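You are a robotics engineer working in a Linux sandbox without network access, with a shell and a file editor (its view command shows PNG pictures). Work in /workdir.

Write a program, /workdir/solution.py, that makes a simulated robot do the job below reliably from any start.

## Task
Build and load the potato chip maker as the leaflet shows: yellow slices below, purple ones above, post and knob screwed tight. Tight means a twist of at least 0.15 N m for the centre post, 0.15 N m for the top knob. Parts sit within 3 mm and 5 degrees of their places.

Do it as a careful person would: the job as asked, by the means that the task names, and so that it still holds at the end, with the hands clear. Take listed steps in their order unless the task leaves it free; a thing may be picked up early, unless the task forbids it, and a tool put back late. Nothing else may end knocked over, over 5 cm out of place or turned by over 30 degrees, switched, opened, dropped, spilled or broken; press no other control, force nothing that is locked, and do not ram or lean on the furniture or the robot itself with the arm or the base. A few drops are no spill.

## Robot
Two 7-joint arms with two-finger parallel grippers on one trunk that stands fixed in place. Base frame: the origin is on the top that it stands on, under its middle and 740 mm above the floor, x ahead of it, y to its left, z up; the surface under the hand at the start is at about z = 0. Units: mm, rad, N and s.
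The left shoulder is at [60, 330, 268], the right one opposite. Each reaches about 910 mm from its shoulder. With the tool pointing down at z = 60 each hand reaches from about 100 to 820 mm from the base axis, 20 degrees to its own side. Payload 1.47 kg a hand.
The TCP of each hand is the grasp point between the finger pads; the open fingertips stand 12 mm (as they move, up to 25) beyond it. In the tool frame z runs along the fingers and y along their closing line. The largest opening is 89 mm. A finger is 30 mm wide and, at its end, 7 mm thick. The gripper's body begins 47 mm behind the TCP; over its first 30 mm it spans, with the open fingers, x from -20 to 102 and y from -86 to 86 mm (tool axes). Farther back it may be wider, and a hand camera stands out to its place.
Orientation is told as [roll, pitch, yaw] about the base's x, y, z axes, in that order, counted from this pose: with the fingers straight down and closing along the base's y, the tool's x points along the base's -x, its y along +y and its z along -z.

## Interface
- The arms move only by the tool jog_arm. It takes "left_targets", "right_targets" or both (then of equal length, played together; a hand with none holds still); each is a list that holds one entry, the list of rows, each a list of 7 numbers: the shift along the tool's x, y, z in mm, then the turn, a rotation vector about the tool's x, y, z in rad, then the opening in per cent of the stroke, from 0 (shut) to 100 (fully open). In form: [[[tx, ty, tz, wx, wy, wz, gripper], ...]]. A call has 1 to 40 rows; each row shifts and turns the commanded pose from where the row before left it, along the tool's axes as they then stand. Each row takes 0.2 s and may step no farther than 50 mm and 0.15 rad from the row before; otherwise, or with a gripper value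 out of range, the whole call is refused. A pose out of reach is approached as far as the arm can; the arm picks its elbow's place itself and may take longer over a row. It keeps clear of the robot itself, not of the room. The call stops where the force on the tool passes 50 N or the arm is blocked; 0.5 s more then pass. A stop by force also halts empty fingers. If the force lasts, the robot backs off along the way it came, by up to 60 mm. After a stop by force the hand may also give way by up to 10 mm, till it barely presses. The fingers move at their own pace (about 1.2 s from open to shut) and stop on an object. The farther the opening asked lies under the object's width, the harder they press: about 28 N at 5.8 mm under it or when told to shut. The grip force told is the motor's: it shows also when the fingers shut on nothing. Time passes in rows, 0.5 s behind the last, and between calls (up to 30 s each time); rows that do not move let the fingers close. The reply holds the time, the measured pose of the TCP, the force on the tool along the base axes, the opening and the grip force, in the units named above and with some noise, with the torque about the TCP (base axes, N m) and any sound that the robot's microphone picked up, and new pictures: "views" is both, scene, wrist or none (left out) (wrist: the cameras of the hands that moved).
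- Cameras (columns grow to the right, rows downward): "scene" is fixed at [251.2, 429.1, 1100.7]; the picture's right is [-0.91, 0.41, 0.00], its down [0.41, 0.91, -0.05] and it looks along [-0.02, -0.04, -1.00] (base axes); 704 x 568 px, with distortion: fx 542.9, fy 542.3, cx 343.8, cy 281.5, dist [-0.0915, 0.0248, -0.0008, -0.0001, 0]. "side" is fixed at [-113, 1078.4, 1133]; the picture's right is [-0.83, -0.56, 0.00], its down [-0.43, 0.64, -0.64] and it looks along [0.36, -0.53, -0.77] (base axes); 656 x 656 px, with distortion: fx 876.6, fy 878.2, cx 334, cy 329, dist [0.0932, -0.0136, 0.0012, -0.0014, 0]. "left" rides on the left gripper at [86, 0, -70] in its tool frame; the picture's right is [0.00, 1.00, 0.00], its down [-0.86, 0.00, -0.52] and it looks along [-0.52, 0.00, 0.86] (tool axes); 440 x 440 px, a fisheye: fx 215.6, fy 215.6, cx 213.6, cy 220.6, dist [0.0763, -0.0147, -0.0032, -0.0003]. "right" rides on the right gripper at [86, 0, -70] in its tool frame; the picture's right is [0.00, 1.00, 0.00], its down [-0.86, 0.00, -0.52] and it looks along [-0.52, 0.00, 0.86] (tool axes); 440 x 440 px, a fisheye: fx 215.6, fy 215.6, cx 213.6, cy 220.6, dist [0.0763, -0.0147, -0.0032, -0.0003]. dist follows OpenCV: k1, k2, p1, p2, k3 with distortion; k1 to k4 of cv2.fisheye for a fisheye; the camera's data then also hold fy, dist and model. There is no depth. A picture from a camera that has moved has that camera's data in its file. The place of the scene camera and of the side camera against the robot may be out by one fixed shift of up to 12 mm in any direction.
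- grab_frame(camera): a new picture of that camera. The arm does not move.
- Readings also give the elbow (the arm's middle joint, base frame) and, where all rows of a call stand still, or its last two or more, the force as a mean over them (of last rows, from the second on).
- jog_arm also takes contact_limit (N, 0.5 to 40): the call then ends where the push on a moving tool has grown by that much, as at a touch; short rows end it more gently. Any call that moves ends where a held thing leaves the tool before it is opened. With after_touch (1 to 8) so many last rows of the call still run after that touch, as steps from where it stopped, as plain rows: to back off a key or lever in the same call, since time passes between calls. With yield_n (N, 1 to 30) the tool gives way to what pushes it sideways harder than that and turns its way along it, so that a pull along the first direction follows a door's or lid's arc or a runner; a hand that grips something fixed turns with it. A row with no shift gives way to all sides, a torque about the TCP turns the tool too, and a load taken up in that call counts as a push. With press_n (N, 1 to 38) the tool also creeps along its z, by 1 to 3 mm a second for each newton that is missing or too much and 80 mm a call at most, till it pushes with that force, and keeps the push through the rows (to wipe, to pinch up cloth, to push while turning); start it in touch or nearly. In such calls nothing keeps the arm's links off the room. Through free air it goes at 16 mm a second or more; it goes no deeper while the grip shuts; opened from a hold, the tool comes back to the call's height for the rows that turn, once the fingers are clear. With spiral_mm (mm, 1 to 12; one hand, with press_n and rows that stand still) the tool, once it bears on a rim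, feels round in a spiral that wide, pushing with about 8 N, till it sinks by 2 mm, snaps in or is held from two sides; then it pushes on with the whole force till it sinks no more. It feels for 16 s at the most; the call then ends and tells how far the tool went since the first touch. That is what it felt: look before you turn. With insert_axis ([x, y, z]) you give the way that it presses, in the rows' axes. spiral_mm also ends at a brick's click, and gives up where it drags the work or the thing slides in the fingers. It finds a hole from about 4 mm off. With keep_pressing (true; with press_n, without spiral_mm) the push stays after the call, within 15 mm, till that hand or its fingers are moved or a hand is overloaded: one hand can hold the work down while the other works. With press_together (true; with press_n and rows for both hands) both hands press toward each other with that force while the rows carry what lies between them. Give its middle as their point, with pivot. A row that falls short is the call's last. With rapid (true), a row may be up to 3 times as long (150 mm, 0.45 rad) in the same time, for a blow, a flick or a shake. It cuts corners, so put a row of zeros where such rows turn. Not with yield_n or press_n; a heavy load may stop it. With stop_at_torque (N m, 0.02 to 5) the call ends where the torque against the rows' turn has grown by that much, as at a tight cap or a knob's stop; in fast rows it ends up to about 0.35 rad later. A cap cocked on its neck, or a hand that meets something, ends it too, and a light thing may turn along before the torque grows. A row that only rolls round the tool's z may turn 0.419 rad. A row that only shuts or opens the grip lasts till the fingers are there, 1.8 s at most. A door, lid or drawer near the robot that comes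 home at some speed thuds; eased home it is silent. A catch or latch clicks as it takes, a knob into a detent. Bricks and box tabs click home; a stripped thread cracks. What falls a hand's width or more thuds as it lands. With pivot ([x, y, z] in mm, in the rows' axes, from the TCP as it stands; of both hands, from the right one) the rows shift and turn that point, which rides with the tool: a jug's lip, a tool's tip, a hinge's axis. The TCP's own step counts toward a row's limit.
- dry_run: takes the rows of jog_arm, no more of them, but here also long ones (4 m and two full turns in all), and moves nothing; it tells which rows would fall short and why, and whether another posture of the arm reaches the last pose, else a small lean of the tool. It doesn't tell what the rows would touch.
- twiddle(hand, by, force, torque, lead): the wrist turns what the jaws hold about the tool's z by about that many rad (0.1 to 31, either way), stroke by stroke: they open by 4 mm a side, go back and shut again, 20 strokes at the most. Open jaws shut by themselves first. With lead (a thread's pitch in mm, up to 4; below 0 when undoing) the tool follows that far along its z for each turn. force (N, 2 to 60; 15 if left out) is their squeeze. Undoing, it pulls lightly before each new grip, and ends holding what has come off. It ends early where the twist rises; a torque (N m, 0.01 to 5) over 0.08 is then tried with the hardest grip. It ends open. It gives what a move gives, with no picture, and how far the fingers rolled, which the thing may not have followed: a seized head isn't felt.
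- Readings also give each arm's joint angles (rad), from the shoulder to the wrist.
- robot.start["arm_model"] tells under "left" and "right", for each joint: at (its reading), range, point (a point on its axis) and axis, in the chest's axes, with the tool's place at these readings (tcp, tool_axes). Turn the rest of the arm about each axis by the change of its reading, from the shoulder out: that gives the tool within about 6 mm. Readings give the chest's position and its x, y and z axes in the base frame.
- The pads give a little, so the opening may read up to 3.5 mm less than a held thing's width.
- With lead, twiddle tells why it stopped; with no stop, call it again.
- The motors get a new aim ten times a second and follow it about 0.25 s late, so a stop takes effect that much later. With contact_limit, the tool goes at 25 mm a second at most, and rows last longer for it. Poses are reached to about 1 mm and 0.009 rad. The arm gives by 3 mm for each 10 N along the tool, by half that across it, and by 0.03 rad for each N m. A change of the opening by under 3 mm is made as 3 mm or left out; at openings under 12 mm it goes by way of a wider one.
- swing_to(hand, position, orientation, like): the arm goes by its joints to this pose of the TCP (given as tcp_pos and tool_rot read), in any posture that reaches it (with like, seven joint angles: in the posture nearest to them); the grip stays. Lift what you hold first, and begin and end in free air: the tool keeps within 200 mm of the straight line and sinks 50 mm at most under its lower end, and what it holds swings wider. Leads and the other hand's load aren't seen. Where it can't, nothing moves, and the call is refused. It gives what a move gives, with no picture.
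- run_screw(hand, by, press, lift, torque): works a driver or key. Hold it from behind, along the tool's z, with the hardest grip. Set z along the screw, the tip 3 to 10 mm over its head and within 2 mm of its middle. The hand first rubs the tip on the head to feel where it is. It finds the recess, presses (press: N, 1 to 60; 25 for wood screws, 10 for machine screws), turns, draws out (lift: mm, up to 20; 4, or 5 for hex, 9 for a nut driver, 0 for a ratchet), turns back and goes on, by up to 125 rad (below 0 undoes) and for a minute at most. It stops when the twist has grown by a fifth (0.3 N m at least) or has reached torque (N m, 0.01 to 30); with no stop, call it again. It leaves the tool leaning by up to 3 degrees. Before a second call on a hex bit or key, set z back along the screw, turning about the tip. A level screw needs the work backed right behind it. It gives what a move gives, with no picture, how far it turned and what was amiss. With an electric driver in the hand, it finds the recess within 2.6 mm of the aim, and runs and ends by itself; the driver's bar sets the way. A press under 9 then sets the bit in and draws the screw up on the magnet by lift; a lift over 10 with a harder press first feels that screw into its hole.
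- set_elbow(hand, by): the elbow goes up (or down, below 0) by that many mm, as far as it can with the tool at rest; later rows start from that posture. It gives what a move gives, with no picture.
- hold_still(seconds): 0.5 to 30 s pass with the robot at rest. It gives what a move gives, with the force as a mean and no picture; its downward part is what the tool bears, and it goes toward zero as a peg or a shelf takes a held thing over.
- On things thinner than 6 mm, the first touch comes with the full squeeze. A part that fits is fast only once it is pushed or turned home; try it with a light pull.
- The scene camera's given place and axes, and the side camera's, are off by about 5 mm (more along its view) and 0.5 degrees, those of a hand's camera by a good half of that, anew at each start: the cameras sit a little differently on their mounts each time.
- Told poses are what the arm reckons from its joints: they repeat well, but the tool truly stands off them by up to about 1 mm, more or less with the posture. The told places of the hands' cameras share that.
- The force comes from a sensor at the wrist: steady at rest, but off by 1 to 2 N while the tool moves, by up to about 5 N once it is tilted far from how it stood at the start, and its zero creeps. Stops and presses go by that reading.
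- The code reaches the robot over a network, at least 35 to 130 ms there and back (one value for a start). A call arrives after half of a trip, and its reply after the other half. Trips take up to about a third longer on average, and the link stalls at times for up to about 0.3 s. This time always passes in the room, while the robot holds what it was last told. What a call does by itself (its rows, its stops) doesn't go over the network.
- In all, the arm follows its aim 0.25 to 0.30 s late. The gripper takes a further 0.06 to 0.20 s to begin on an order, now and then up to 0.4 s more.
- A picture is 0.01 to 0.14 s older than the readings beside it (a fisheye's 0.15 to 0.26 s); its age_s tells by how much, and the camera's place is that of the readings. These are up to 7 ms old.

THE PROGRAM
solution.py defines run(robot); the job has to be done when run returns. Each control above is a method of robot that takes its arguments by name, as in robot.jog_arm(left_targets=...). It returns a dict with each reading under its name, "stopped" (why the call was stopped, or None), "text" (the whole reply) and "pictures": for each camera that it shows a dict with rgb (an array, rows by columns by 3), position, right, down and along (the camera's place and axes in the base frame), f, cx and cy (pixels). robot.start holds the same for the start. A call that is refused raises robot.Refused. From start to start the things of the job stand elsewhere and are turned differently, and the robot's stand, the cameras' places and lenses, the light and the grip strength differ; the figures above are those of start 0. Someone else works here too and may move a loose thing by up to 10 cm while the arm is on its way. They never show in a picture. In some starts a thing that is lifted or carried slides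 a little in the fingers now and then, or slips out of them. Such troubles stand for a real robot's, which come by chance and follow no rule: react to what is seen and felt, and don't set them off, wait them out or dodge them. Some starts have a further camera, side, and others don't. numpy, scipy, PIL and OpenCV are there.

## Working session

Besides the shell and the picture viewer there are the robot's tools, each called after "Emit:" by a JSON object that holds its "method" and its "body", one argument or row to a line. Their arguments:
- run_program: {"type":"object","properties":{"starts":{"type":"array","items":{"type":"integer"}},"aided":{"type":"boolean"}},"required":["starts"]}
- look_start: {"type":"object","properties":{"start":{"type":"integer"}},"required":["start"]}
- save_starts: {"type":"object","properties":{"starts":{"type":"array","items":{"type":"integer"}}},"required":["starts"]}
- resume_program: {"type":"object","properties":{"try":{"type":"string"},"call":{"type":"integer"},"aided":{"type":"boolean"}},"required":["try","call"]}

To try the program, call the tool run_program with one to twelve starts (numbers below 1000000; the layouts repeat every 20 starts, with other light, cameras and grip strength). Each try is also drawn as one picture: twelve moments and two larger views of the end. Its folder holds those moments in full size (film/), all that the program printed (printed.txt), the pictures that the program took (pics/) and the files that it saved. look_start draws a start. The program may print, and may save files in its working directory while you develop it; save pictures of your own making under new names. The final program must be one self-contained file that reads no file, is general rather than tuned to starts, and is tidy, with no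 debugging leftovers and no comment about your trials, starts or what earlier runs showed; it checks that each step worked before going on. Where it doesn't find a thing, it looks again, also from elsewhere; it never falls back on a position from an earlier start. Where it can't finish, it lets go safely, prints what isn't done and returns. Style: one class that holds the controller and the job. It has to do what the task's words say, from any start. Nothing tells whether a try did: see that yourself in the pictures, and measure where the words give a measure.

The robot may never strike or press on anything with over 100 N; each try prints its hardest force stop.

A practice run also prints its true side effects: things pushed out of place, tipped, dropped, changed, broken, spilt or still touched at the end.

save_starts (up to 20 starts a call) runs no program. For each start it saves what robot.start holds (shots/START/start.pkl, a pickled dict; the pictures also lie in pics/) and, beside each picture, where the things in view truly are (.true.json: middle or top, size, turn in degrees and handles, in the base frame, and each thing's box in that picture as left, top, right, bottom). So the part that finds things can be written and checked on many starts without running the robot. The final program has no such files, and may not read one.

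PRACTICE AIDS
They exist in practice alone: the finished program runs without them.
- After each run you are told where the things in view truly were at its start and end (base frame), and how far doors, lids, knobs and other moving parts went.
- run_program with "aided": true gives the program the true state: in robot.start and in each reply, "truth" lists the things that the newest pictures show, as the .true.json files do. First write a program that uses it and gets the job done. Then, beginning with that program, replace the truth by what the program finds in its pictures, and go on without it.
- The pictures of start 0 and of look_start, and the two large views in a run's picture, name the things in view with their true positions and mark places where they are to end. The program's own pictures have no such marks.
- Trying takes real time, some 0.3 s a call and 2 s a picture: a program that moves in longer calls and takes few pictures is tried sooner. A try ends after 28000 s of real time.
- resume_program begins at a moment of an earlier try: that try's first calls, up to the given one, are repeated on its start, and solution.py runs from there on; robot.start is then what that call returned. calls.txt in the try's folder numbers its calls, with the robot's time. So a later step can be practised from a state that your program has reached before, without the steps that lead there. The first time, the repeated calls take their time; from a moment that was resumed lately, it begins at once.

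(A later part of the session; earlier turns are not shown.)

View /workdir/v/scenes0.png

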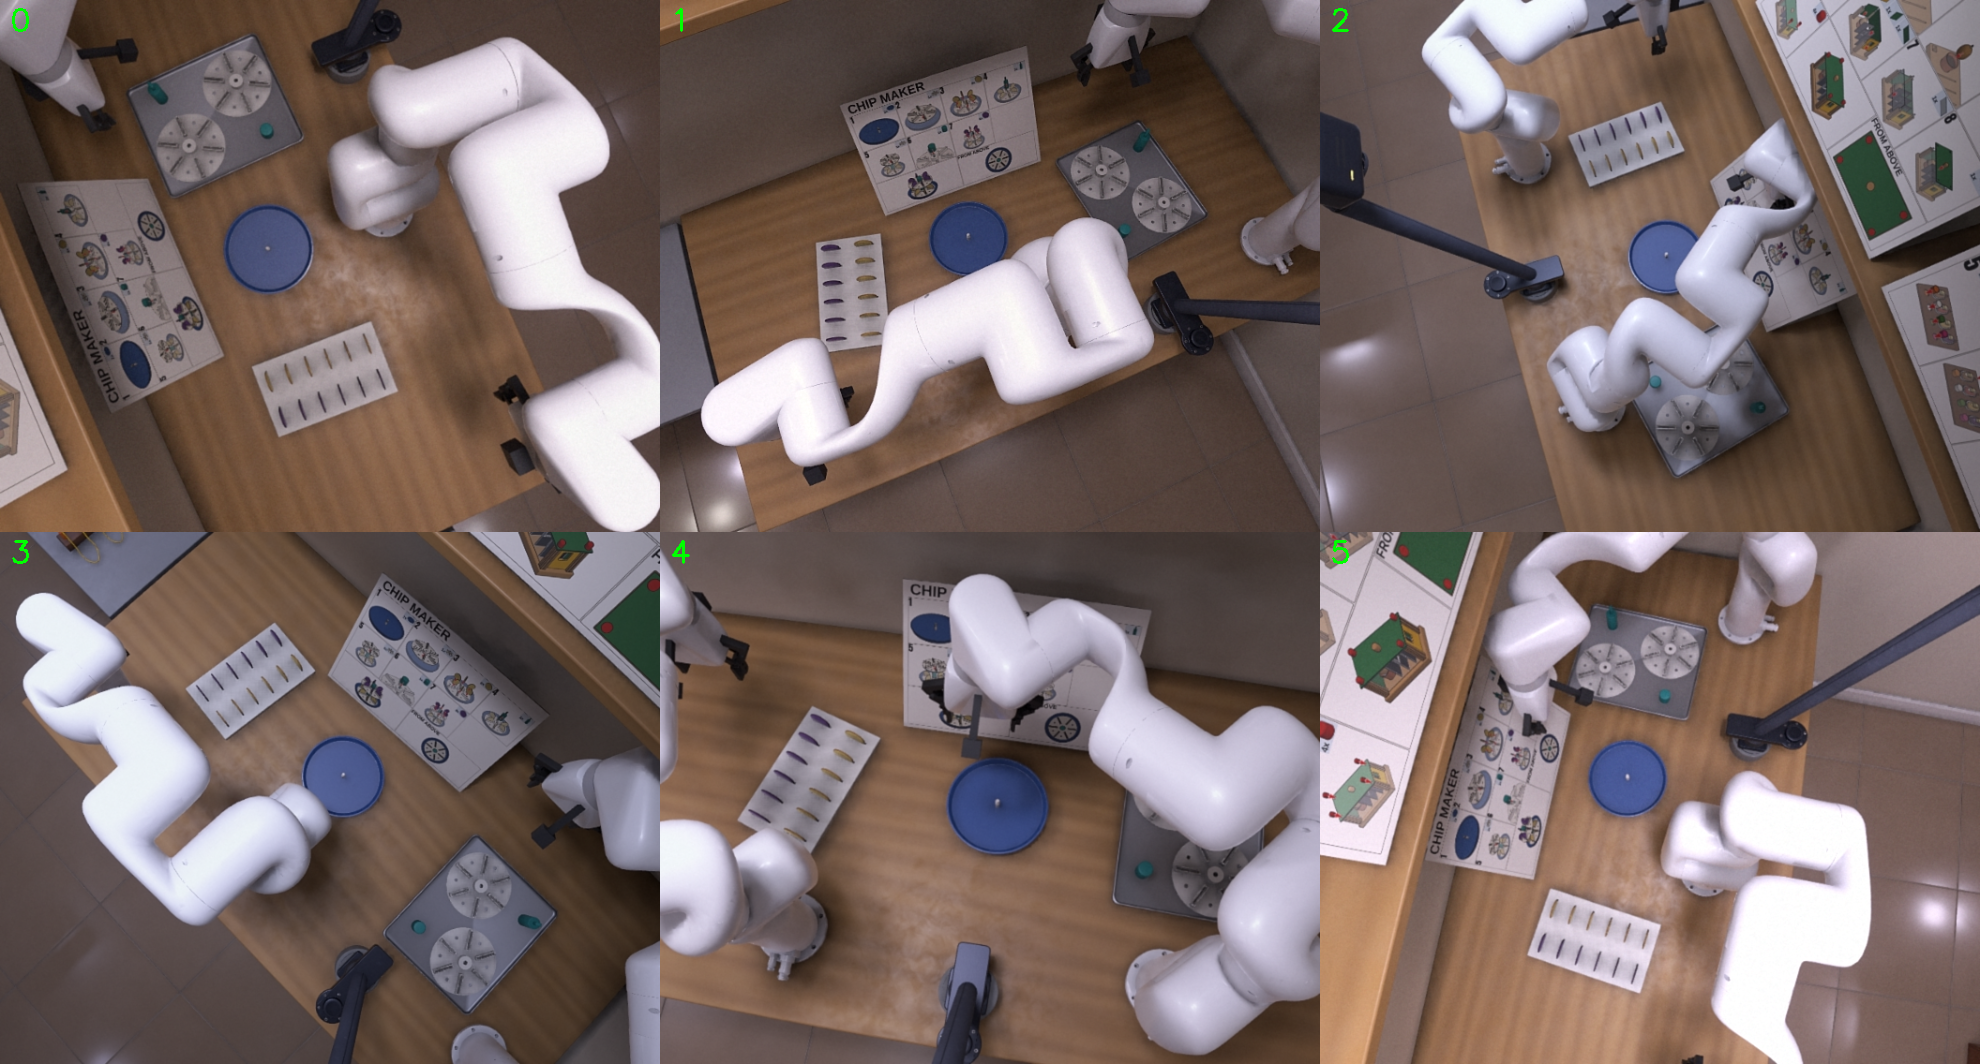

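View /workdir/v/leaf.png

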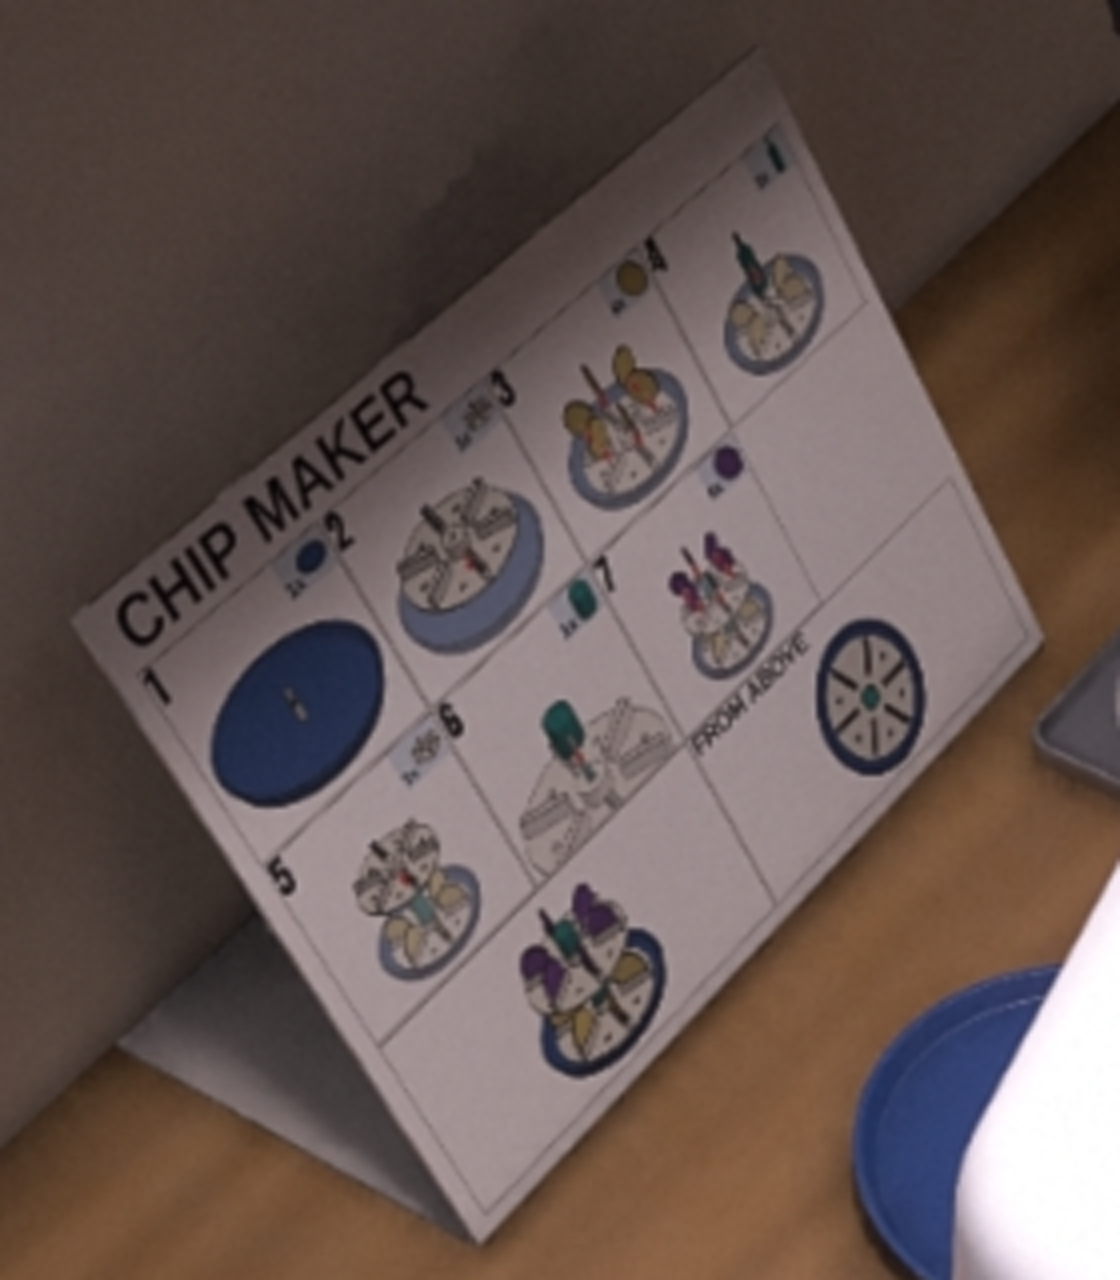

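View /workdir/v/scenes6.png

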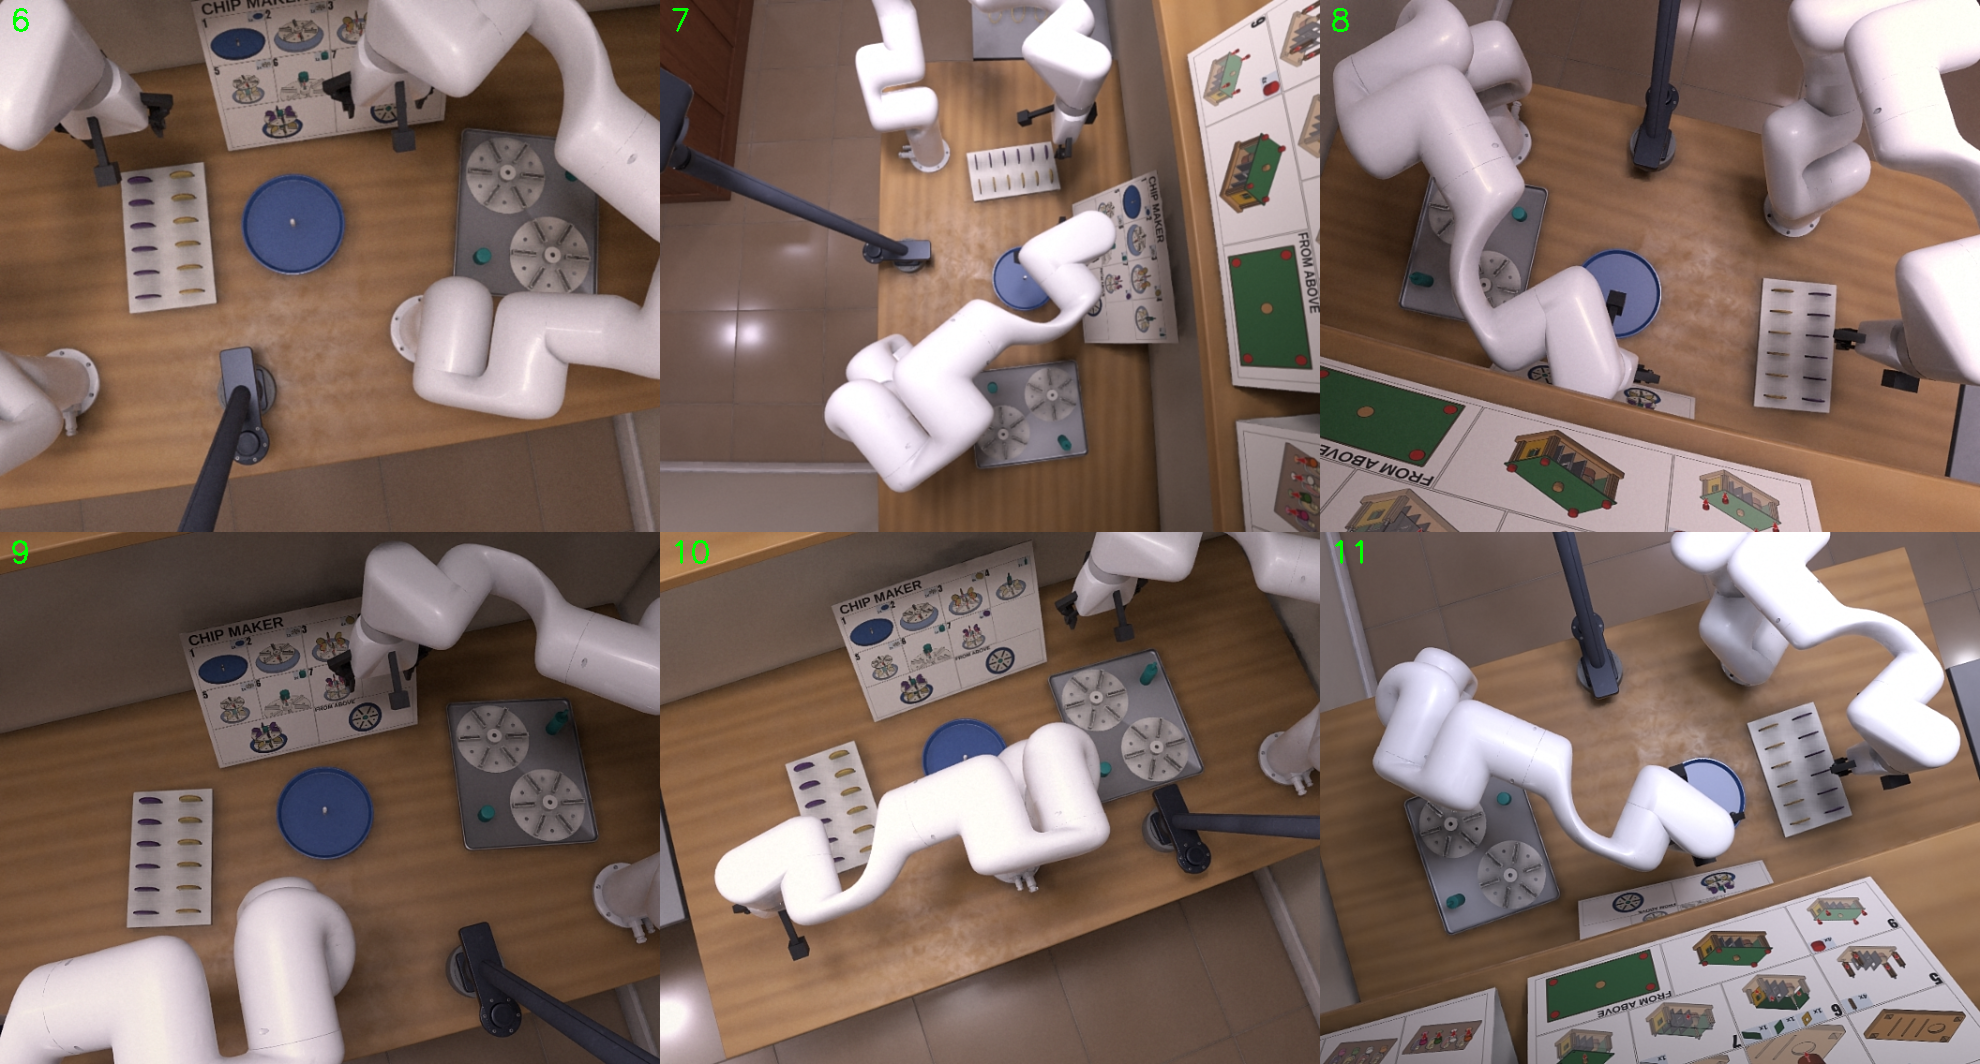

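View /workdir/v/scenes12.png

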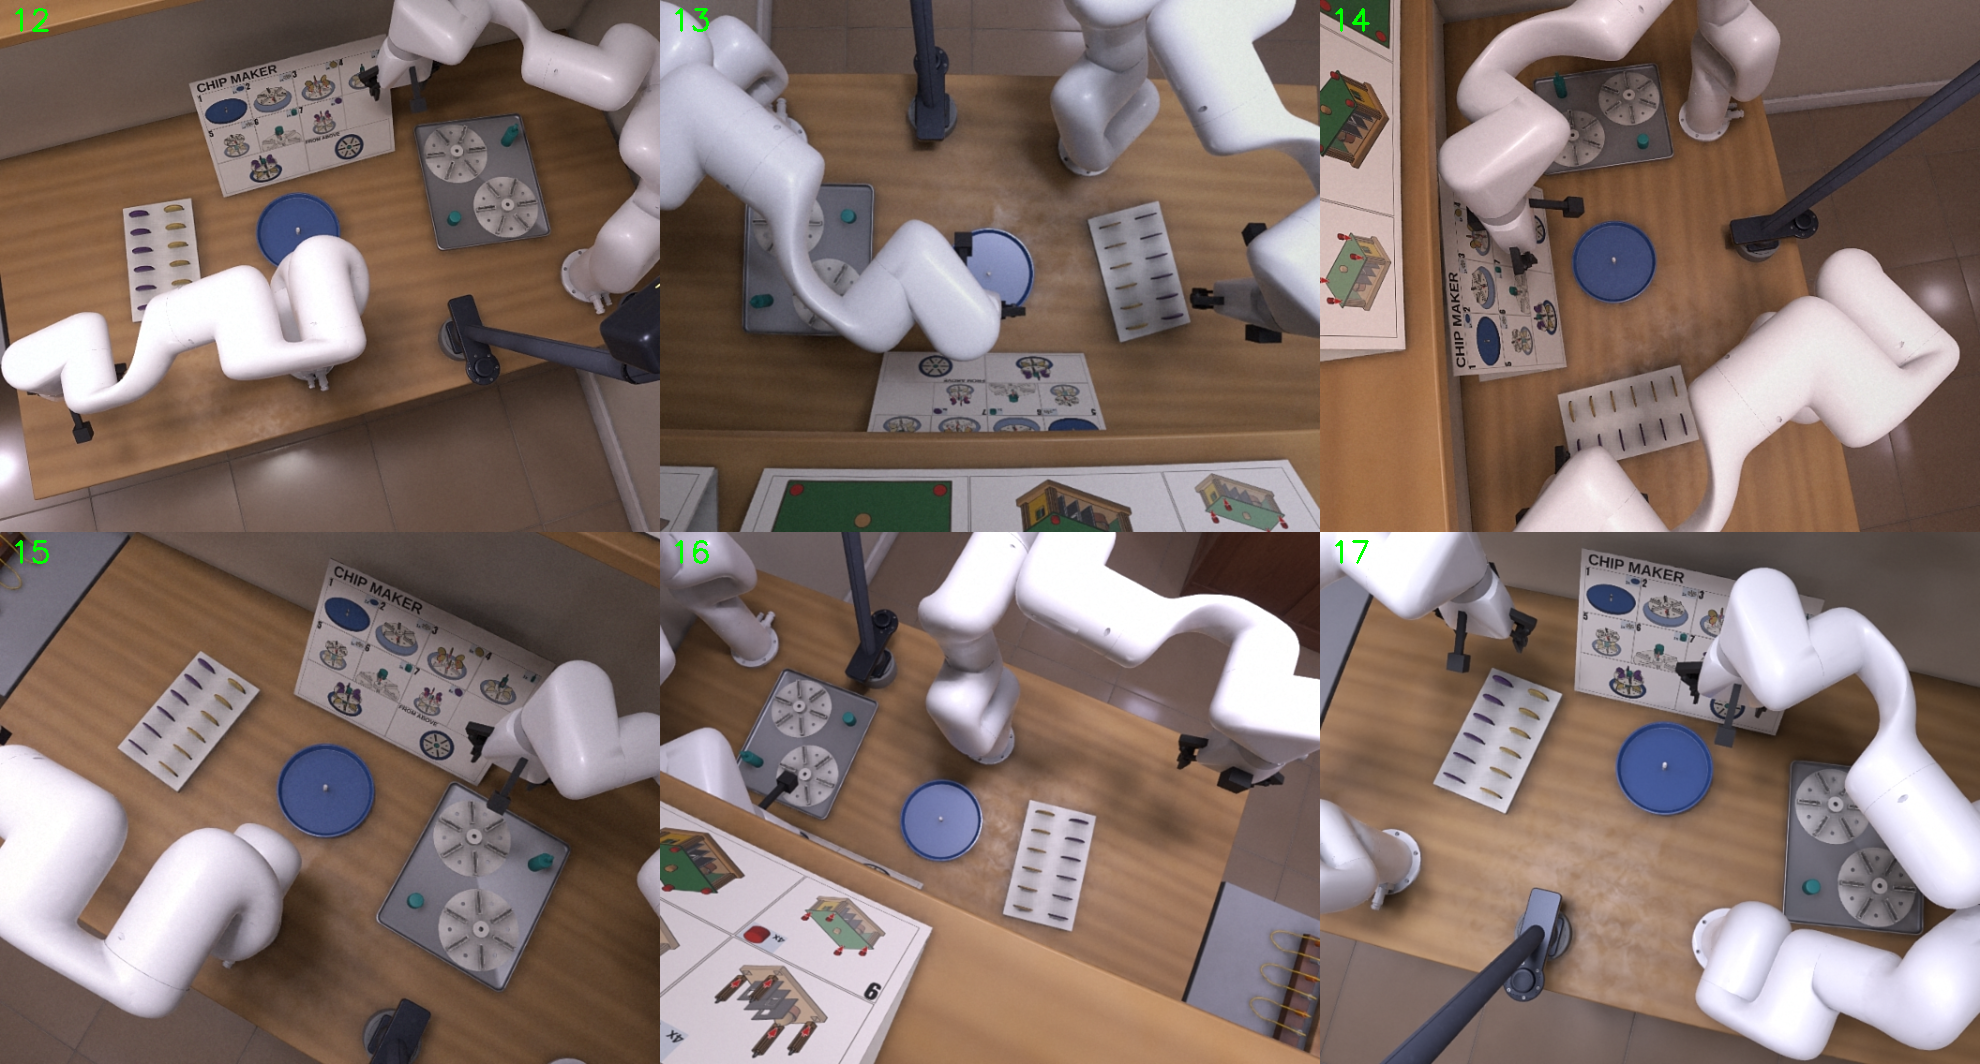

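```bash
cd /workdir; python3 -c "
import json,pickle,numpy as np,glob
for s in range(20):
    T={}
    for f in glob.glob(f'shots/{s}/pics/*.true.json'):
        for t in json.load(open(f))['things']:
            T[(t['name'],tuple(t['centre']))]=t
    d=pickle.load(open(f'shots/{s}/start.pkl','rb'))
    print('---',s,'L',d['left_tcp_pos'],'R',d['right_tcp_pos'],list(d['pictures']),d['pictures']['scene']['position'], d['chest position'])
    o=''
    for (n,c),t in sorted(T.items()):
        if 'slice' not in n: o+=f' {n[:12]}{[int(x) for x in c]}y{int(t[\"yaw\"])}'+(str(t['size']) if s<3 or 'knob' in n else '')
    print(o)
    o=''
    for col in('yellow','purple'):
        L=[t for (n,c),t in T.items() if n.startswith(col)]
        o+=f' {col} {len(L)} {np.mean([t[\"centre\"] for t in L],0).round()} yaw {set(t[\"yaw\"] for t in L)} tilt {set(t[\"tilt\"] for t in L)} {set(tuple(t[\"size\"]) for t in L)}'
    print(o)
"
```

```text
--- 0 L [68.2, 730.5, 349.5] R [462.5, 0.5, 303.0] ['scene', 'right', 'left', 'side'] [ 251.2  429.1 1100.7] [0.1, 0.0, 267.8]
 centre post[405, -93, 49]y91[27.0, 27.0, 89.0] drip dish[322, 311, 21]y58[190.0, 190.0, 41.0] slotted ring[239, -54, 13]y-89[152.0, 152.0, 18.0] slotted ring[389, 37, 13]y-89[152.0, 152.0, 18.0]
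 yellow 6 [324. 572.  28.] yaw {-93.0} tilt {5} {(44.0, 3.0, 44.0)} purple 6 [328. 652.  28.] yaw {-93.0} tilt {5} {(44.0, 3.0, 44.0)}
--- 1 L [68.1, 730.4, 289.9] R [462.9, 7.3, 329.4] ['scene', 'right', 'left', 'side'] [ -27.6  476.  1091.7] [0.1, -0.3, 267.9]
 centre post[415, -154, 49]y96[27.0, 27.0, 89.0] drip dish[347, 353, 21]y86[190.0, 190.0, 41.0] slotted ring[247, -131, 13]y-84[152.0, 152.0, 18.0] slotted ring[387, -26, 13]y-84[152.0, 152.0, 18.0]
 yellow 6 [319. 620.  28.] yaw {-104.0} tilt {5} {(44.0, 3.0, 44.0)} purple 6 [339. 697.  28.] yaw {-104.0} tilt {5} {(44.0, 3.0, 44.0)}
--- 2 L [426.1, 412.0, 294.5] R [551.6, -17.4, 276.9] ['scene', 'right', 'left', 'side'] [ 135.9 -383.9 1438.6] [-0.2, 0.1, 268.0]
 centre post[412, -453, 49]y101[27.0, 27.0, 89.0] drip dish[326, -33, 21]y-166[190.0, 190.0, 41.0] slotted ring[243, -446, 13]y-79[152.0, 152.0, 18.0] slotted ring[373, -329, 13]y-79[152.0, 152.0, 18.0]
 yellow 6 [327. 258.  28.] yaw {-85.0} tilt {5} {(44.0, 3.0, 44.0)} purple 6 [320. 337.  28.] yaw {-85.0} tilt {5} {(44.0, 3.0, 44.0)}
--- 3 L [68.7, 730.1, 253.2] R [461.7, 24.1, 337.3] ['scene', 'right', 'left', 'side'] [ 111.1  236.9 1138.5] [-0.2, -0.1, 268.1]
 centre post[346, -198, 49]y91 drip dish[284, 331, 21]y-132 slotted ring[180, -161, 13]y-89 slotted ring[329, -68, 13]y-89
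 yellow 6 [288. 612.  28.] yaw {-96.0} tilt {5} {(44.0, 3.0, 44.0)} purple 6 [296. 692.  28.] yaw {-96.0} tilt {5} {(44.0, 3.0, 44.0)}
--- 4 L [422.2, 482.1, 264.2] R [390.1, 37.5, 280.5] ['scene', 'right', 'left', 'side'] [ -26.3  -19.1 1102.4] [-0.1, -0.1, 268.2]
 centre post[432, -458, 49]y88 drip dish[342, 1, 21]y-159 slotted ring[269, -412, 13]y-92 slotted ring[422, -327, 13]y-92
 yellow 6 [329. 328.  28.] yaw {-108.0} tilt {5} {(44.0, 3.0, 44.0)} purple 6 [353. 404.  28.] yaw {-108.0} tilt {5} {(44.0, 3.0, 44.0)}
--- 5 L [68.1, 730.6, 278.9] R [453.4, 91.2, 260.0] ['scene', 'right', 'left', 'side'] [ 206.3  414.  1148.8] [0.1, 0.0, 268.1]
 centre post[397, -259, 49]y87 drip dish[281, 147, 21]y54 slotted ring[234, -209, 13]y-93 slotted ring[390, -128, 13]y-93
 yellow 6 [282. 497.  28.] yaw {-98.0} tilt {5} {(44.0, 3.0, 44.0)} purple 6 [293. 576.  28.] yaw {-98.0} tilt {5} {(44.0, 3.0, 44.0)}
--- 6 L [381.9, 85.6, 316.6] R [370.6, -276.9, 314.1] ['scene', 'right', 'left', 'side'] [  21.4 -140.  1092.2] [-0.0, -0.1, 268.0]
 centre post[308, -665, 49]y76 drip dish[289, -122, 21]y165 slotted ring[158, -586, 13]y-104 slotted ring[325, -535, 13]y-104
 yellow 6 [300.  74.  28.] yaw {-92.0} tilt {5} {(44.0, 3.0, 44.0)} purple 6 [302. 154.  28.] yaw {-92.0} tilt {5} {(44.0, 3.0, 44.0)}
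--- 7 L [404.0, 226.1, 301.3] R [383.5, -75.5, 292.0] ['scene', 'right', 'left', 'side'] [ 204.2 -215.7 1138.9] [0.2, -0.1, 267.9]
 centre post[427, -540, 49]y95 drip dish[338, -75, 21]y-14 slotted ring[259, -514, 13]y-85 slotted ring[401, -411, 13]y-85
 yellow 6 [324. 223.  28.] yaw {-83.0} tilt {5} {(44.0, 3.0, 44.0)} purple 6 [314. 302.  28.] yaw {-83.0} tilt {5} {(44.0, 3.0, 44.0)}
--- 8 L [344.2, 412.3, 349.7] R [461.8, 27.6, 294.3] ['scene', 'right', 'left', 'side'] [ 413.5   76.2 1127.2] [-0.1, 0.0, 268.0]
 centre post[401, -407, 49]y93 drip dish[330, -1, 21]y86 slotted ring[234, -375, 13]y-87 slotted ring[380, -278, 13]y-87
 yellow 6 [354. 355.  28.] yaw {-82.0} tilt {5} {(44.0, 3.0, 44.0)} purple 6 [343. 434.  28.] yaw {-82.0} tilt {5} {(44.0, 3.0, 44.0)}
--- 9 L [68.6, 730.2, 280.7] R [491.7, 68.8, 267.4] ['scene', 'right', 'left', 'side'] [  12.7  264.9 1160.1] [-0.0, -0.1, 267.9]
 centre post[425, -313, 49]y80 drip dish[357, 194, 21]y-19 slotted ring[270, -244, 13]y-100 slotted ring[434, -183, 13]y-100
 yellow 6 [334. 467.  28.] yaw {-101.0} tilt {5} {(44.0, 3.0, 44.0)} purple 6 [349. 546.  28.] yaw {-101.0} tilt {5} {(44.0, 3.0, 44.0)}
--- 10 L [67.9, 730.4, 286.3] R [385.0, 71.3, 323.8] ['scene', 'right', 'left', 'side'] [-140.   487.1 1399.7] [0.0, -0.1, 267.8]
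 centre post[340, -99, 49]y88 drip dish[288, 358, 21]y31 slotted ring[177, -52, 13]y-92 slotted ring[331, 32, 13]y-92
 yellow 6 [275. 615.  28.] yaw {-89.0} tilt {5} {(44.0, 3.0, 44.0)} purple 6 [274. 695.  28.] yaw {-89.0} tilt {5} {(44.0, 3.0, 44.0)}
--- 11 L [355.4, 398.9, 342.0] R [385.3, 69.2, 337.7] ['scene', 'right', 'left', 'side'] [ 350.5  -19.2 1490.5] [0.1, -0.0, 267.9]
 centre post[401, -445, 49]y93 drip dish[340, 137, 21]y78 slotted ring[234, -412, 13]y-87 slotted ring[380, -316, 13]y-87
 yellow 6 [335. 328.  28.] yaw {-88.0} tilt {5} {(44.0, 3.0, 44.0)} purple 6 [333. 408.  28.] yaw {-88.0} tilt {5} {(44.0, 3.0, 44.0)}
--- 12 L [67.8, 730.2, 258.1] R [490.6, 27.9, 272.7] ['scene', 'right', 'left', 'side'] [-151.8  376.  1443.5] [-0.0, 0.3, 268.0]
 centre post[426, -260, 49]y83 drip dish[328, 284, 21]y170 slotted ring[267, -201, 13]y-97 slotted ring[426, -129, 13]y-97
 yellow 6 [342. 557.  28.] yaw {-96.0} tilt {5} {(44.0, 3.0, 44.0)} purple 6 [350. 636.  28.] yaw {-96.0} tilt {5} {(44.0, 3.0, 44.0)}
--- 13 L [371.3, 470.1, 331.7] R [386.0, 64.4, 319.3] ['scene', 'right', 'left', 'side'] [ 343.9   70.8 1124.5] [-0.0, -0.1, 268.0]
 centre post[390, -348, 49]y89 drip dish[332, 117, 21]y-17 slotted ring[226, -305, 13]y-91 slotted ring[378, -218, 13]y-91
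 yellow 6 [336. 401.  28.] yaw {-75.0} tilt {5} {(44.0, 3.0, 44.0)} purple 6 [316. 478.  28.] yaw {-75.0} tilt {5} {(44.0, 3.0, 44.0)}
--- 14 L [430.0, 432.1, 328.4] R [462.5, 14.2, 321.5] ['scene', 'right', 'left', 'side'] [ 310.   282.4 1088.4] [-0.0, 0.0, 268.1]
 centre post[401, -452, 49]y90 drip dish[328, 3, 21]y-93 slotted ring[236, -413, 13]y-90 slotted ring[386, -322, 13]y-90
 yellow 6 [350. 304.  28.] yaw {-85.0} tilt {5} {(44.0, 3.0, 44.0)} purple 6 [342. 384.  28.] yaw {-85.0} tilt {5} {(44.0, 3.0, 44.0)}
--- 15 L [68.2, 730.6, 255.0] R [459.1, 61.2, 242.9] ['scene', 'right', 'left', 'side'] [  76.3  181.  1072.3] [-0.1, 0.0, 268.1]
 centre post[412, -106, 49]y88 drip dish[348, 321, 21]y-76 slotted ring[248, -60, 13]y-92 slotted ring[402, 25, 13]y-92
 yellow 6 [344. 600.  28.] yaw {-97.0} tilt {5} {(44.0, 3.0, 44.0)} purple 6 [353. 679.  28.] yaw {-97.0} tilt {5} {(44.0, 3.0, 44.0)}
--- 16 L [68.4, 730.5, 349.4] R [454.2, 87.9, 255.4] ['scene', 'right', 'left', 'side'] [ 389.3  453.6 1088.7] [-0.2, -0.1, 268.1]
 centre post[334, -165, 49]y92 drip dish[286, 307, 21]y-11 slotted ring[167, -130, 13]y-88 slotted ring[315, -36, 13]y-88
 yellow 6 [288. 540.  28.] yaw {-81.0} tilt {5} {(44.0, 3.0, 44.0)} purple 6 [275. 618.  28.] yaw {-81.0} tilt {5} {(44.0, 3.0, 44.0)}
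--- 17 L [432.7, 164.1, 280.3] R [404.5, -223.4, 290.3] ['scene', 'right', 'left', 'side'] [  22.2 -171.4 1114.7] [0.1, 0.0, 267.9]
 centre post[393, -613, 49]y97 drip dish[362, -145, 21]y-93 slotted ring[225, -593, 13]y-83 slotted ring[363, -486, 13]y-83
 yellow 6 [341. 152.  28.] yaw {-99.0} tilt {5} {(44.0, 3.0, 44.0)} purple 6 [354. 232.  28.] yaw {-99.0} tilt {5} {(44.0, 3.0, 44.0)}
--- 18 L [385.6, 512.4, 314.4] R [462.5, -5.7, 339.3] ['scene', 'right', 'left', 'side'] [ 251.   221.5 1132.2] [0.0, -0.2, 267.9]
 centre post[418, -451, 49]y88 drip dish[343, 99, 21]y169 slotted ring[255, -406, 13]y-92 slotted ring[407, -321, 13]y-92
 yellow 6 [354. 338.  28.] yaw {-86.0} tilt {5} {(44.0, 3.0, 44.0)} purple 6 [348. 418.  28.] yaw {-86.0} tilt {5} {(44.0, 3.0, 44.0)}
--- 19 L [361.5, 545.8, 349.6] R [459.7, 54.2, 270.2] ['scene', 'right', 'left', 'side'] [ 336.6   46.  1145.2] [-0.1, 0.1, 268.0]
 centre post[395, -260, 49]y86 drip dish[324, 249, 21]y168 slotted ring[233, -208, 13]y-94 slotted ring[390, -129, 13]y-94
 yellow 6 [341. 560.  28.] yaw {-84.0} tilt {5} {(44.0, 3.0, 44.0)} purple 6 [333. 639.  28.] yaw {-84.0} tilt {5} {(44.0, 3.0, 44.0)}
```

```bash
cd /workdir; ls; python3 -c "
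import cv2,numpy as np,pickle
ims=[]
for s in [0,2,4,6,10,17]:
    im=cv2.imread(f'shots/{s}/pics/000_side.png')
    cv2.putText(im,str(s),(10,30),0,1,(0,255,0),2); ims.append(im)
cv2.imwrite(f'v/sides.png',np.vstack([np.hstack(ims[:3]),np.hstack(ims[3:])]))
for s in range(20):
    d=pickle.load(open(f'shots/{s}/start.pkl','rb'))
    print(s,d['left_joint angles'],d['right_joint angles'],[ (round(p['f']),round(p['cx']),round(p['cy'])) for p in d['pictures'].values()])
"
```

```text
pics
shots
start0
v
0 [-1.511, -0.262, -0.033, 1.965, -0.009, 1.438, 1.599] [0.508, 0.147, 0.195, 1.651, -0.028, 1.346, -2.435] [(543, 344, 282), (216, 214, 221), (216, 214, 221), (877, 334, 329)]
1 [-1.497, -0.264, -0.047, 2.136, -0.012, 1.267, 1.602] [0.527, 0.166, 0.19, 1.552, -0.031, 1.428, -2.423] [(507, 344, 282), (216, 214, 221), (216, 214, 221), (649, 334, 329)]
2 [-1.056, -0.48, 0.684, 2.194, 0.304, 1.339, 2.642] [0.19, 0.41, 0.49, 1.412, -0.192, 1.368, -2.457] [(626, 344, 282), (216, 214, 221), (216, 214, 221), (877, 334, 329)]
3 [-1.524, -0.246, -0.023, 2.225, -0.007, 1.162, 1.597] [0.592, 0.204, 0.152, 1.478, -0.031, 1.461, -2.398] [(524, 344, 282), (216, 214, 221), (216, 214, 221), (877, 334, 329)]
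4 [-0.84, -0.304, 0.394, 2.222, 0.124, 1.204, 2.637] [0.744, 0.052, 0.098, 1.829, -0.005, 1.26, -2.299] [(652, 344, 282), (216, 214, 221), (216, 214, 221), (877, 334, 329)]
5 [-1.524, -0.26, -0.024, 2.164, -0.007, 1.237, 1.597] [0.757, 0.351, 0.077, 1.496, -0.026, 1.297, -2.307] [(507, 344, 282), (216, 214, 221), (216, 214, 221), (805, 334, 329)]
6 [0.836, -0.258, -0.162, 2.053, -0.044, 1.344, -2.454] [1.244, -0.845, -0.714, 2.272, -0.515, 1.574, -2.423] [(632, 344, 282), (216, 214, 221), (216, 214, 221), (877, 334, 329)]
7 [1.433, -0.703, -0.841, 2.196, -0.506, 1.473, -2.36] [0.738, -0.225, -0.065, 2.094, -0.017, 1.274, -2.464] [(410, 344, 282), (216, 214, 221), (216, 214, 221), (757, 334, 329)]
8 [-0.668, -0.646, 0.264, 2.238, 0.157, 1.532, 2.679] [0.583, 0.206, 0.164, 1.6, -0.035, 1.339, -2.391] [(562, 344, 282), (216, 214, 221), (216, 214, 221), (776, 334, 329)]
9 [-1.515, -0.26, -0.03, 2.159, -0.009, 1.243, 1.599] [0.668, 0.393, 0.099, 1.415, -0.04, 1.335, -2.372] [(637, 344, 282), (216, 214, 221), (216, 214, 221), (591, 334, 329)]
10 [-1.515, -0.262, -0.033, 2.145, -0.009, 1.258, 1.6] [0.785, 0.129, 0.113, 1.609, -0.014, 1.403, -2.243] [(706, 344, 282), (216, 214, 221), (216, 214, 221), (877, 334, 329)]
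11 [-0.771, -0.654, 0.375, 2.241, 0.223, 1.52, 2.662] [0.826, 0.127, 0.068, 1.574, -0.009, 1.442, -2.25] [(706, 344, 282), (216, 214, 221), (216, 214, 221), (808, 334, 329)]
12 [-1.555, -0.25, 0.003, 2.215, 0.002, 1.176, 1.59] [0.496, 0.291, 0.234, 1.552, -0.07, 1.306, -2.402] [(706, 344, 282), (216, 214, 221), (216, 214, 221), (756, 334, 329)]
13 [-0.81, -0.494, 0.298, 2.187, 0.141, 1.431, 2.576] [0.771, 0.113, 0.115, 1.644, -0.014, 1.384, -2.251] [(562, 344, 282), (216, 214, 221), (216, 214, 221), (877, 334, 329)]
14 [-1.096, -0.433, 0.665, 2.072, 0.265, 1.424, 2.625] [0.529, 0.182, 0.201, 1.553, -0.037, 1.412, -2.405] [(525, 344, 282), (216, 214, 221), (216, 214, 221), (764, 334, 329)]
15 [-1.531, -0.248, -0.017, 2.222, -0.005, 1.168, 1.595] [0.702, 0.291, 0.086, 1.628, -0.026, 1.222, -2.347] [(596, 344, 282), (216, 214, 221), (216, 214, 221), (727, 334, 329)]
16 [-1.517, -0.262, -0.03, 1.965, -0.007, 1.438, 1.599] [0.735, 0.346, 0.098, 1.518, -0.033, 1.279, -2.306] [(498, 344, 282), (216, 214, 221), (216, 214, 221), (703, 334, 329)]
17 [0.689, -0.241, -0.244, 2.136, -0.061, 1.241, -2.669] [1.361, -0.649, -0.817, 2.229, -0.464, 1.412, -2.409] [(617, 344, 282), (216, 214, 221), (216, 214, 221), (743, 334, 329)]
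18 [-0.586, -0.361, 0.065, 2.152, 0.023, 1.349, 2.609] [0.496, 0.138, 0.201, 1.559, -0.028, 1.449, -2.445] [(510, 344, 282), (216, 214, 221), (216, 214, 221), (779, 334, 329)]
19 [-0.641, -0.361, 0.016, 2.053, 0.005, 1.45, 2.515] [0.695, 0.267, 0.084, 1.585, -0.023, 1.292, -2.361] [(439, 344, 282), (216, 214, 221), (216, 214, 221), (877, 334, 329)]
```

View /workdir/v/sides.png

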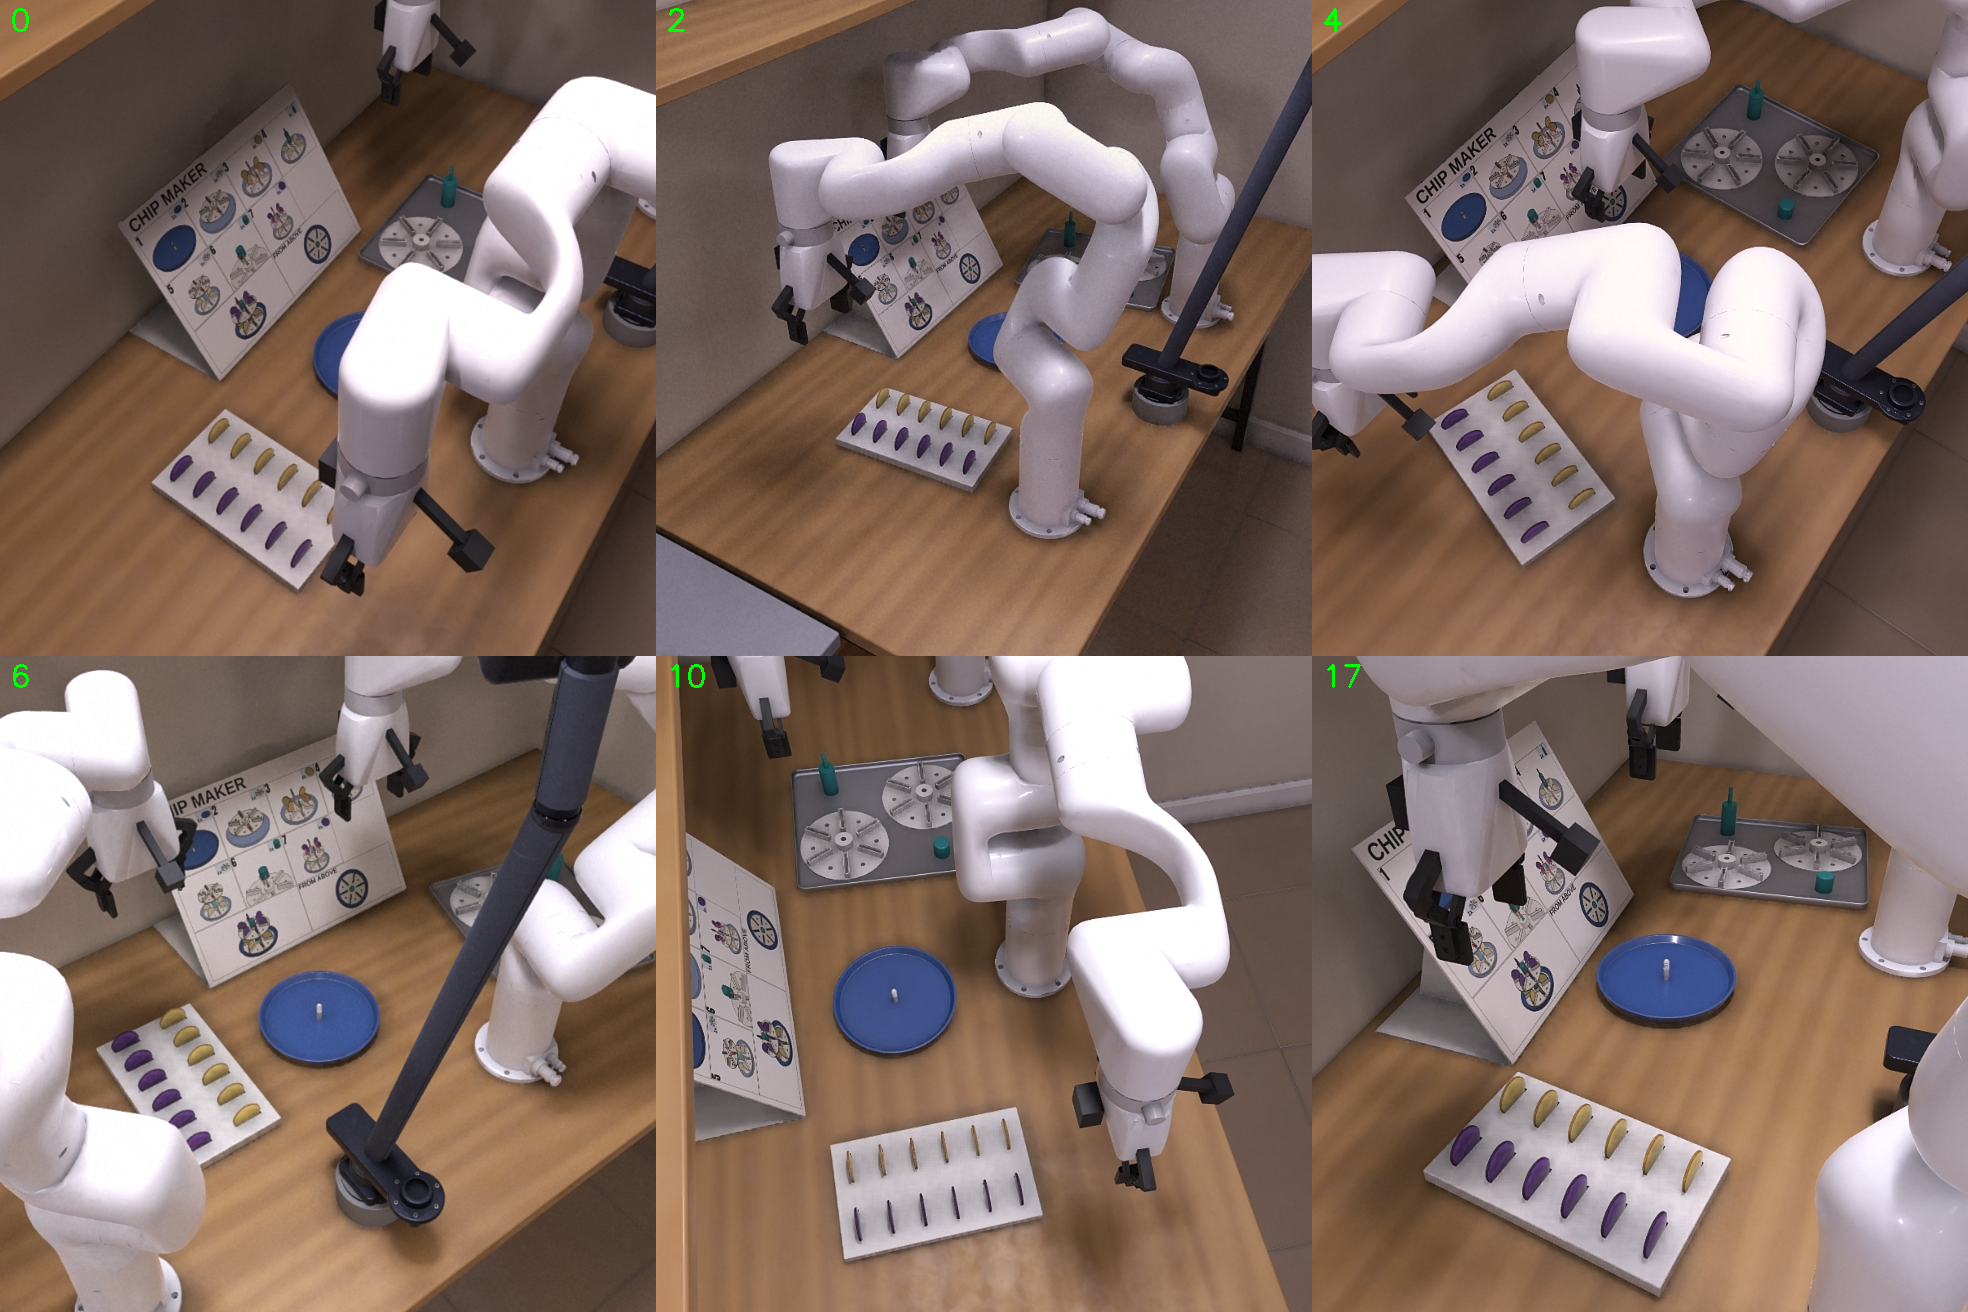

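```bash
cd /workdir; mkdir -p dev; cat > dev/base.py <<'EOF'
import numpy as np, pickle, time, os, sys
from scipy.spatial.transform import Rotation as Rot
R0=np.diag([-1.,1,-1])
def Rof(rpy): return Rot.from_euler('xyz',rpy).as_matrix()@R0
def Rdown(yaw,pitch=0): return Rot.from_euler('ZY',[yaw,pitch]).as_matrix()@R0
SH={'left':np.array([60,330.]),'right':np.array([60,-330.])}
class X:
    def __init__(s,robot):
        s.r=robot; s.last=robot.start; s.g={h:min(100,robot.start[h+'_width']/0.888) for h in SH}; s.n=0
    def pose(s,h): return np.array(s.last[h+'_tcp_pos']),Rof(s.last[h+'_tool_rot'])
    def rows(s,h,p,R=None,g=None,step=40,astep=0.14,frm=None):
        p0,Ra=frm or s.pose(h)
        if R is None: R=Ra
        if g is not None: s.g[h]=g
        p=np.array(p,float)
        w=Rot.from_matrix(Ra.T@R).as_rotvec()
        n=int(max(1,np.ceil(np.linalg.norm(p-p0)/step),np.ceil(np.linalg.norm(w)/astep)))
        out=[];Rc=Ra
        for i in range(n):
            out.append([*map(float,Rc.T@(p-p0)/n),*map(float,w/n),float(s.g[h])]); Rc=Rc@Rot.from_rotvec(w/n).as_matrix()
        return out
    def jog(s,h,rows,**k):
        for i in range(0,len(rows),40):
            s.last=s.r.jog_arm(**{h+'_targets':[rows[i:i+40]]},**k)
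            if s.last['stopped']: break
        s.show(h); return s.last
    def show(s,h,tag=''):
        L=s.last
        print(tag,h,'t',L['time'],L[h+'_tcp_pos'],L[h+'_tool_rot'],'F',L[h+'_contact_force'],'M',L[h+'_moment'],'w',L[h+'_width'],L[h+'_gripper_force'],'q',L[h+'_joint angles'],L['stopped'],L.get('sound',''))
    def go(s,h,p,R=None,g=None,step=40,astep=0.14,**k):
        print('  go',np.round(p,1))
        return s.jog(h,s.rows(h,p,R,g,step,astep),**k)
    def grip(s,h,g,n=1):
        s.g[h]=g; return s.jog(h,[[0,0,0,0,0,0,g]]*n)
    def snap(s,cam,name):
        d=s.r.grab_frame(camera=cam)
        d=dict(d); d['last']={k:v for k,v in s.last.items() if k!='pictures'}
        pickle.dump(d,open(f'{name}.pkl','wb')); return d
EOF
cat > dev/e1.py <<'EOF'
def run(robot):
    x=X(robot); print(os.getcwd(), sys.version, dir(robot))
    T=robot.start['truth']; print(T)
    d=x.go('right',[430,0,220],Rdown(0,-0.25)); print(d['text'], list(d))
    d=x.snap('right','leaf0'); print(d['text'],list(d))
    for i,y in enumerate([100,0,-100]):
        x.go('right',[500,y,215],Rdown(0,-0.45)); x.snap('right',f'leafa{i}')
    for i,y in enumerate([-80,80]):
        x.go('right',[460,y,110],Rdown(0,-0.3)); x.snap('right',f'leafb{i}')
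    x.go('right',[342,1,120],Rdown(0)); x.snap('right','dish0')
    x.go('right',[342,1,60],Rdown(0)); x.snap('right','dish1')
    x.go('right',[385,1,45],Rdown(0)); x.snap('right','dish2')
    x.go('right',[385,1,150],Rdown(0))
    x.go('right',[422,-200,150],Rdown(-1.0))
    x.go('right',[422,-327,150],Rdown(-1.57));x.snap('right','ring0')
    x.go('right',[422,-327,55],Rdown(-1.57));x.snap('right','ring1')
    x.go('right',[422,-370,50],Rdown(-1.57));x.snap('right','ring2')
    x.go('right',[422,-410,50],Rdown(-1.57));x.snap('right','ring3')
    x.go('right',[422,-410,130],Rdown(-1.57))
    x.go('right',[432,-458,130],Rdown(-1.57));x.snap('right','post0')
    x.go('right',[432,-458,70],Rdown(-1.57));x.snap('right','post1')
    x.go('right',[432,-458,150],Rdown(-1.57))
    x.go('right',[270,-285,150],Rdown(-1.57));x.snap('right','knob0')
    x.go('right',[270,-300,50],Rdown(-1.57));d=x.snap('right','knob1'); print(d['truth'])
    x.go('left',[340,366,200],Rdown(-1.57));x.snap('left','rack0')
    x.go('left',[340,330,90],Rdown(-1.88));x.snap('left','rack1')
    x.go('left',[340,330,90],Rdown(-1.0));x.snap('left','rack2')
    for g in (50,30,20,10,0):
        x.grip('left',g); x.snap('left',f'g{g}')
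    x.snap('scene','scene')
EOF
cat dev/base.py dev/e1.py > solution.py
```

```text
(no output)
```

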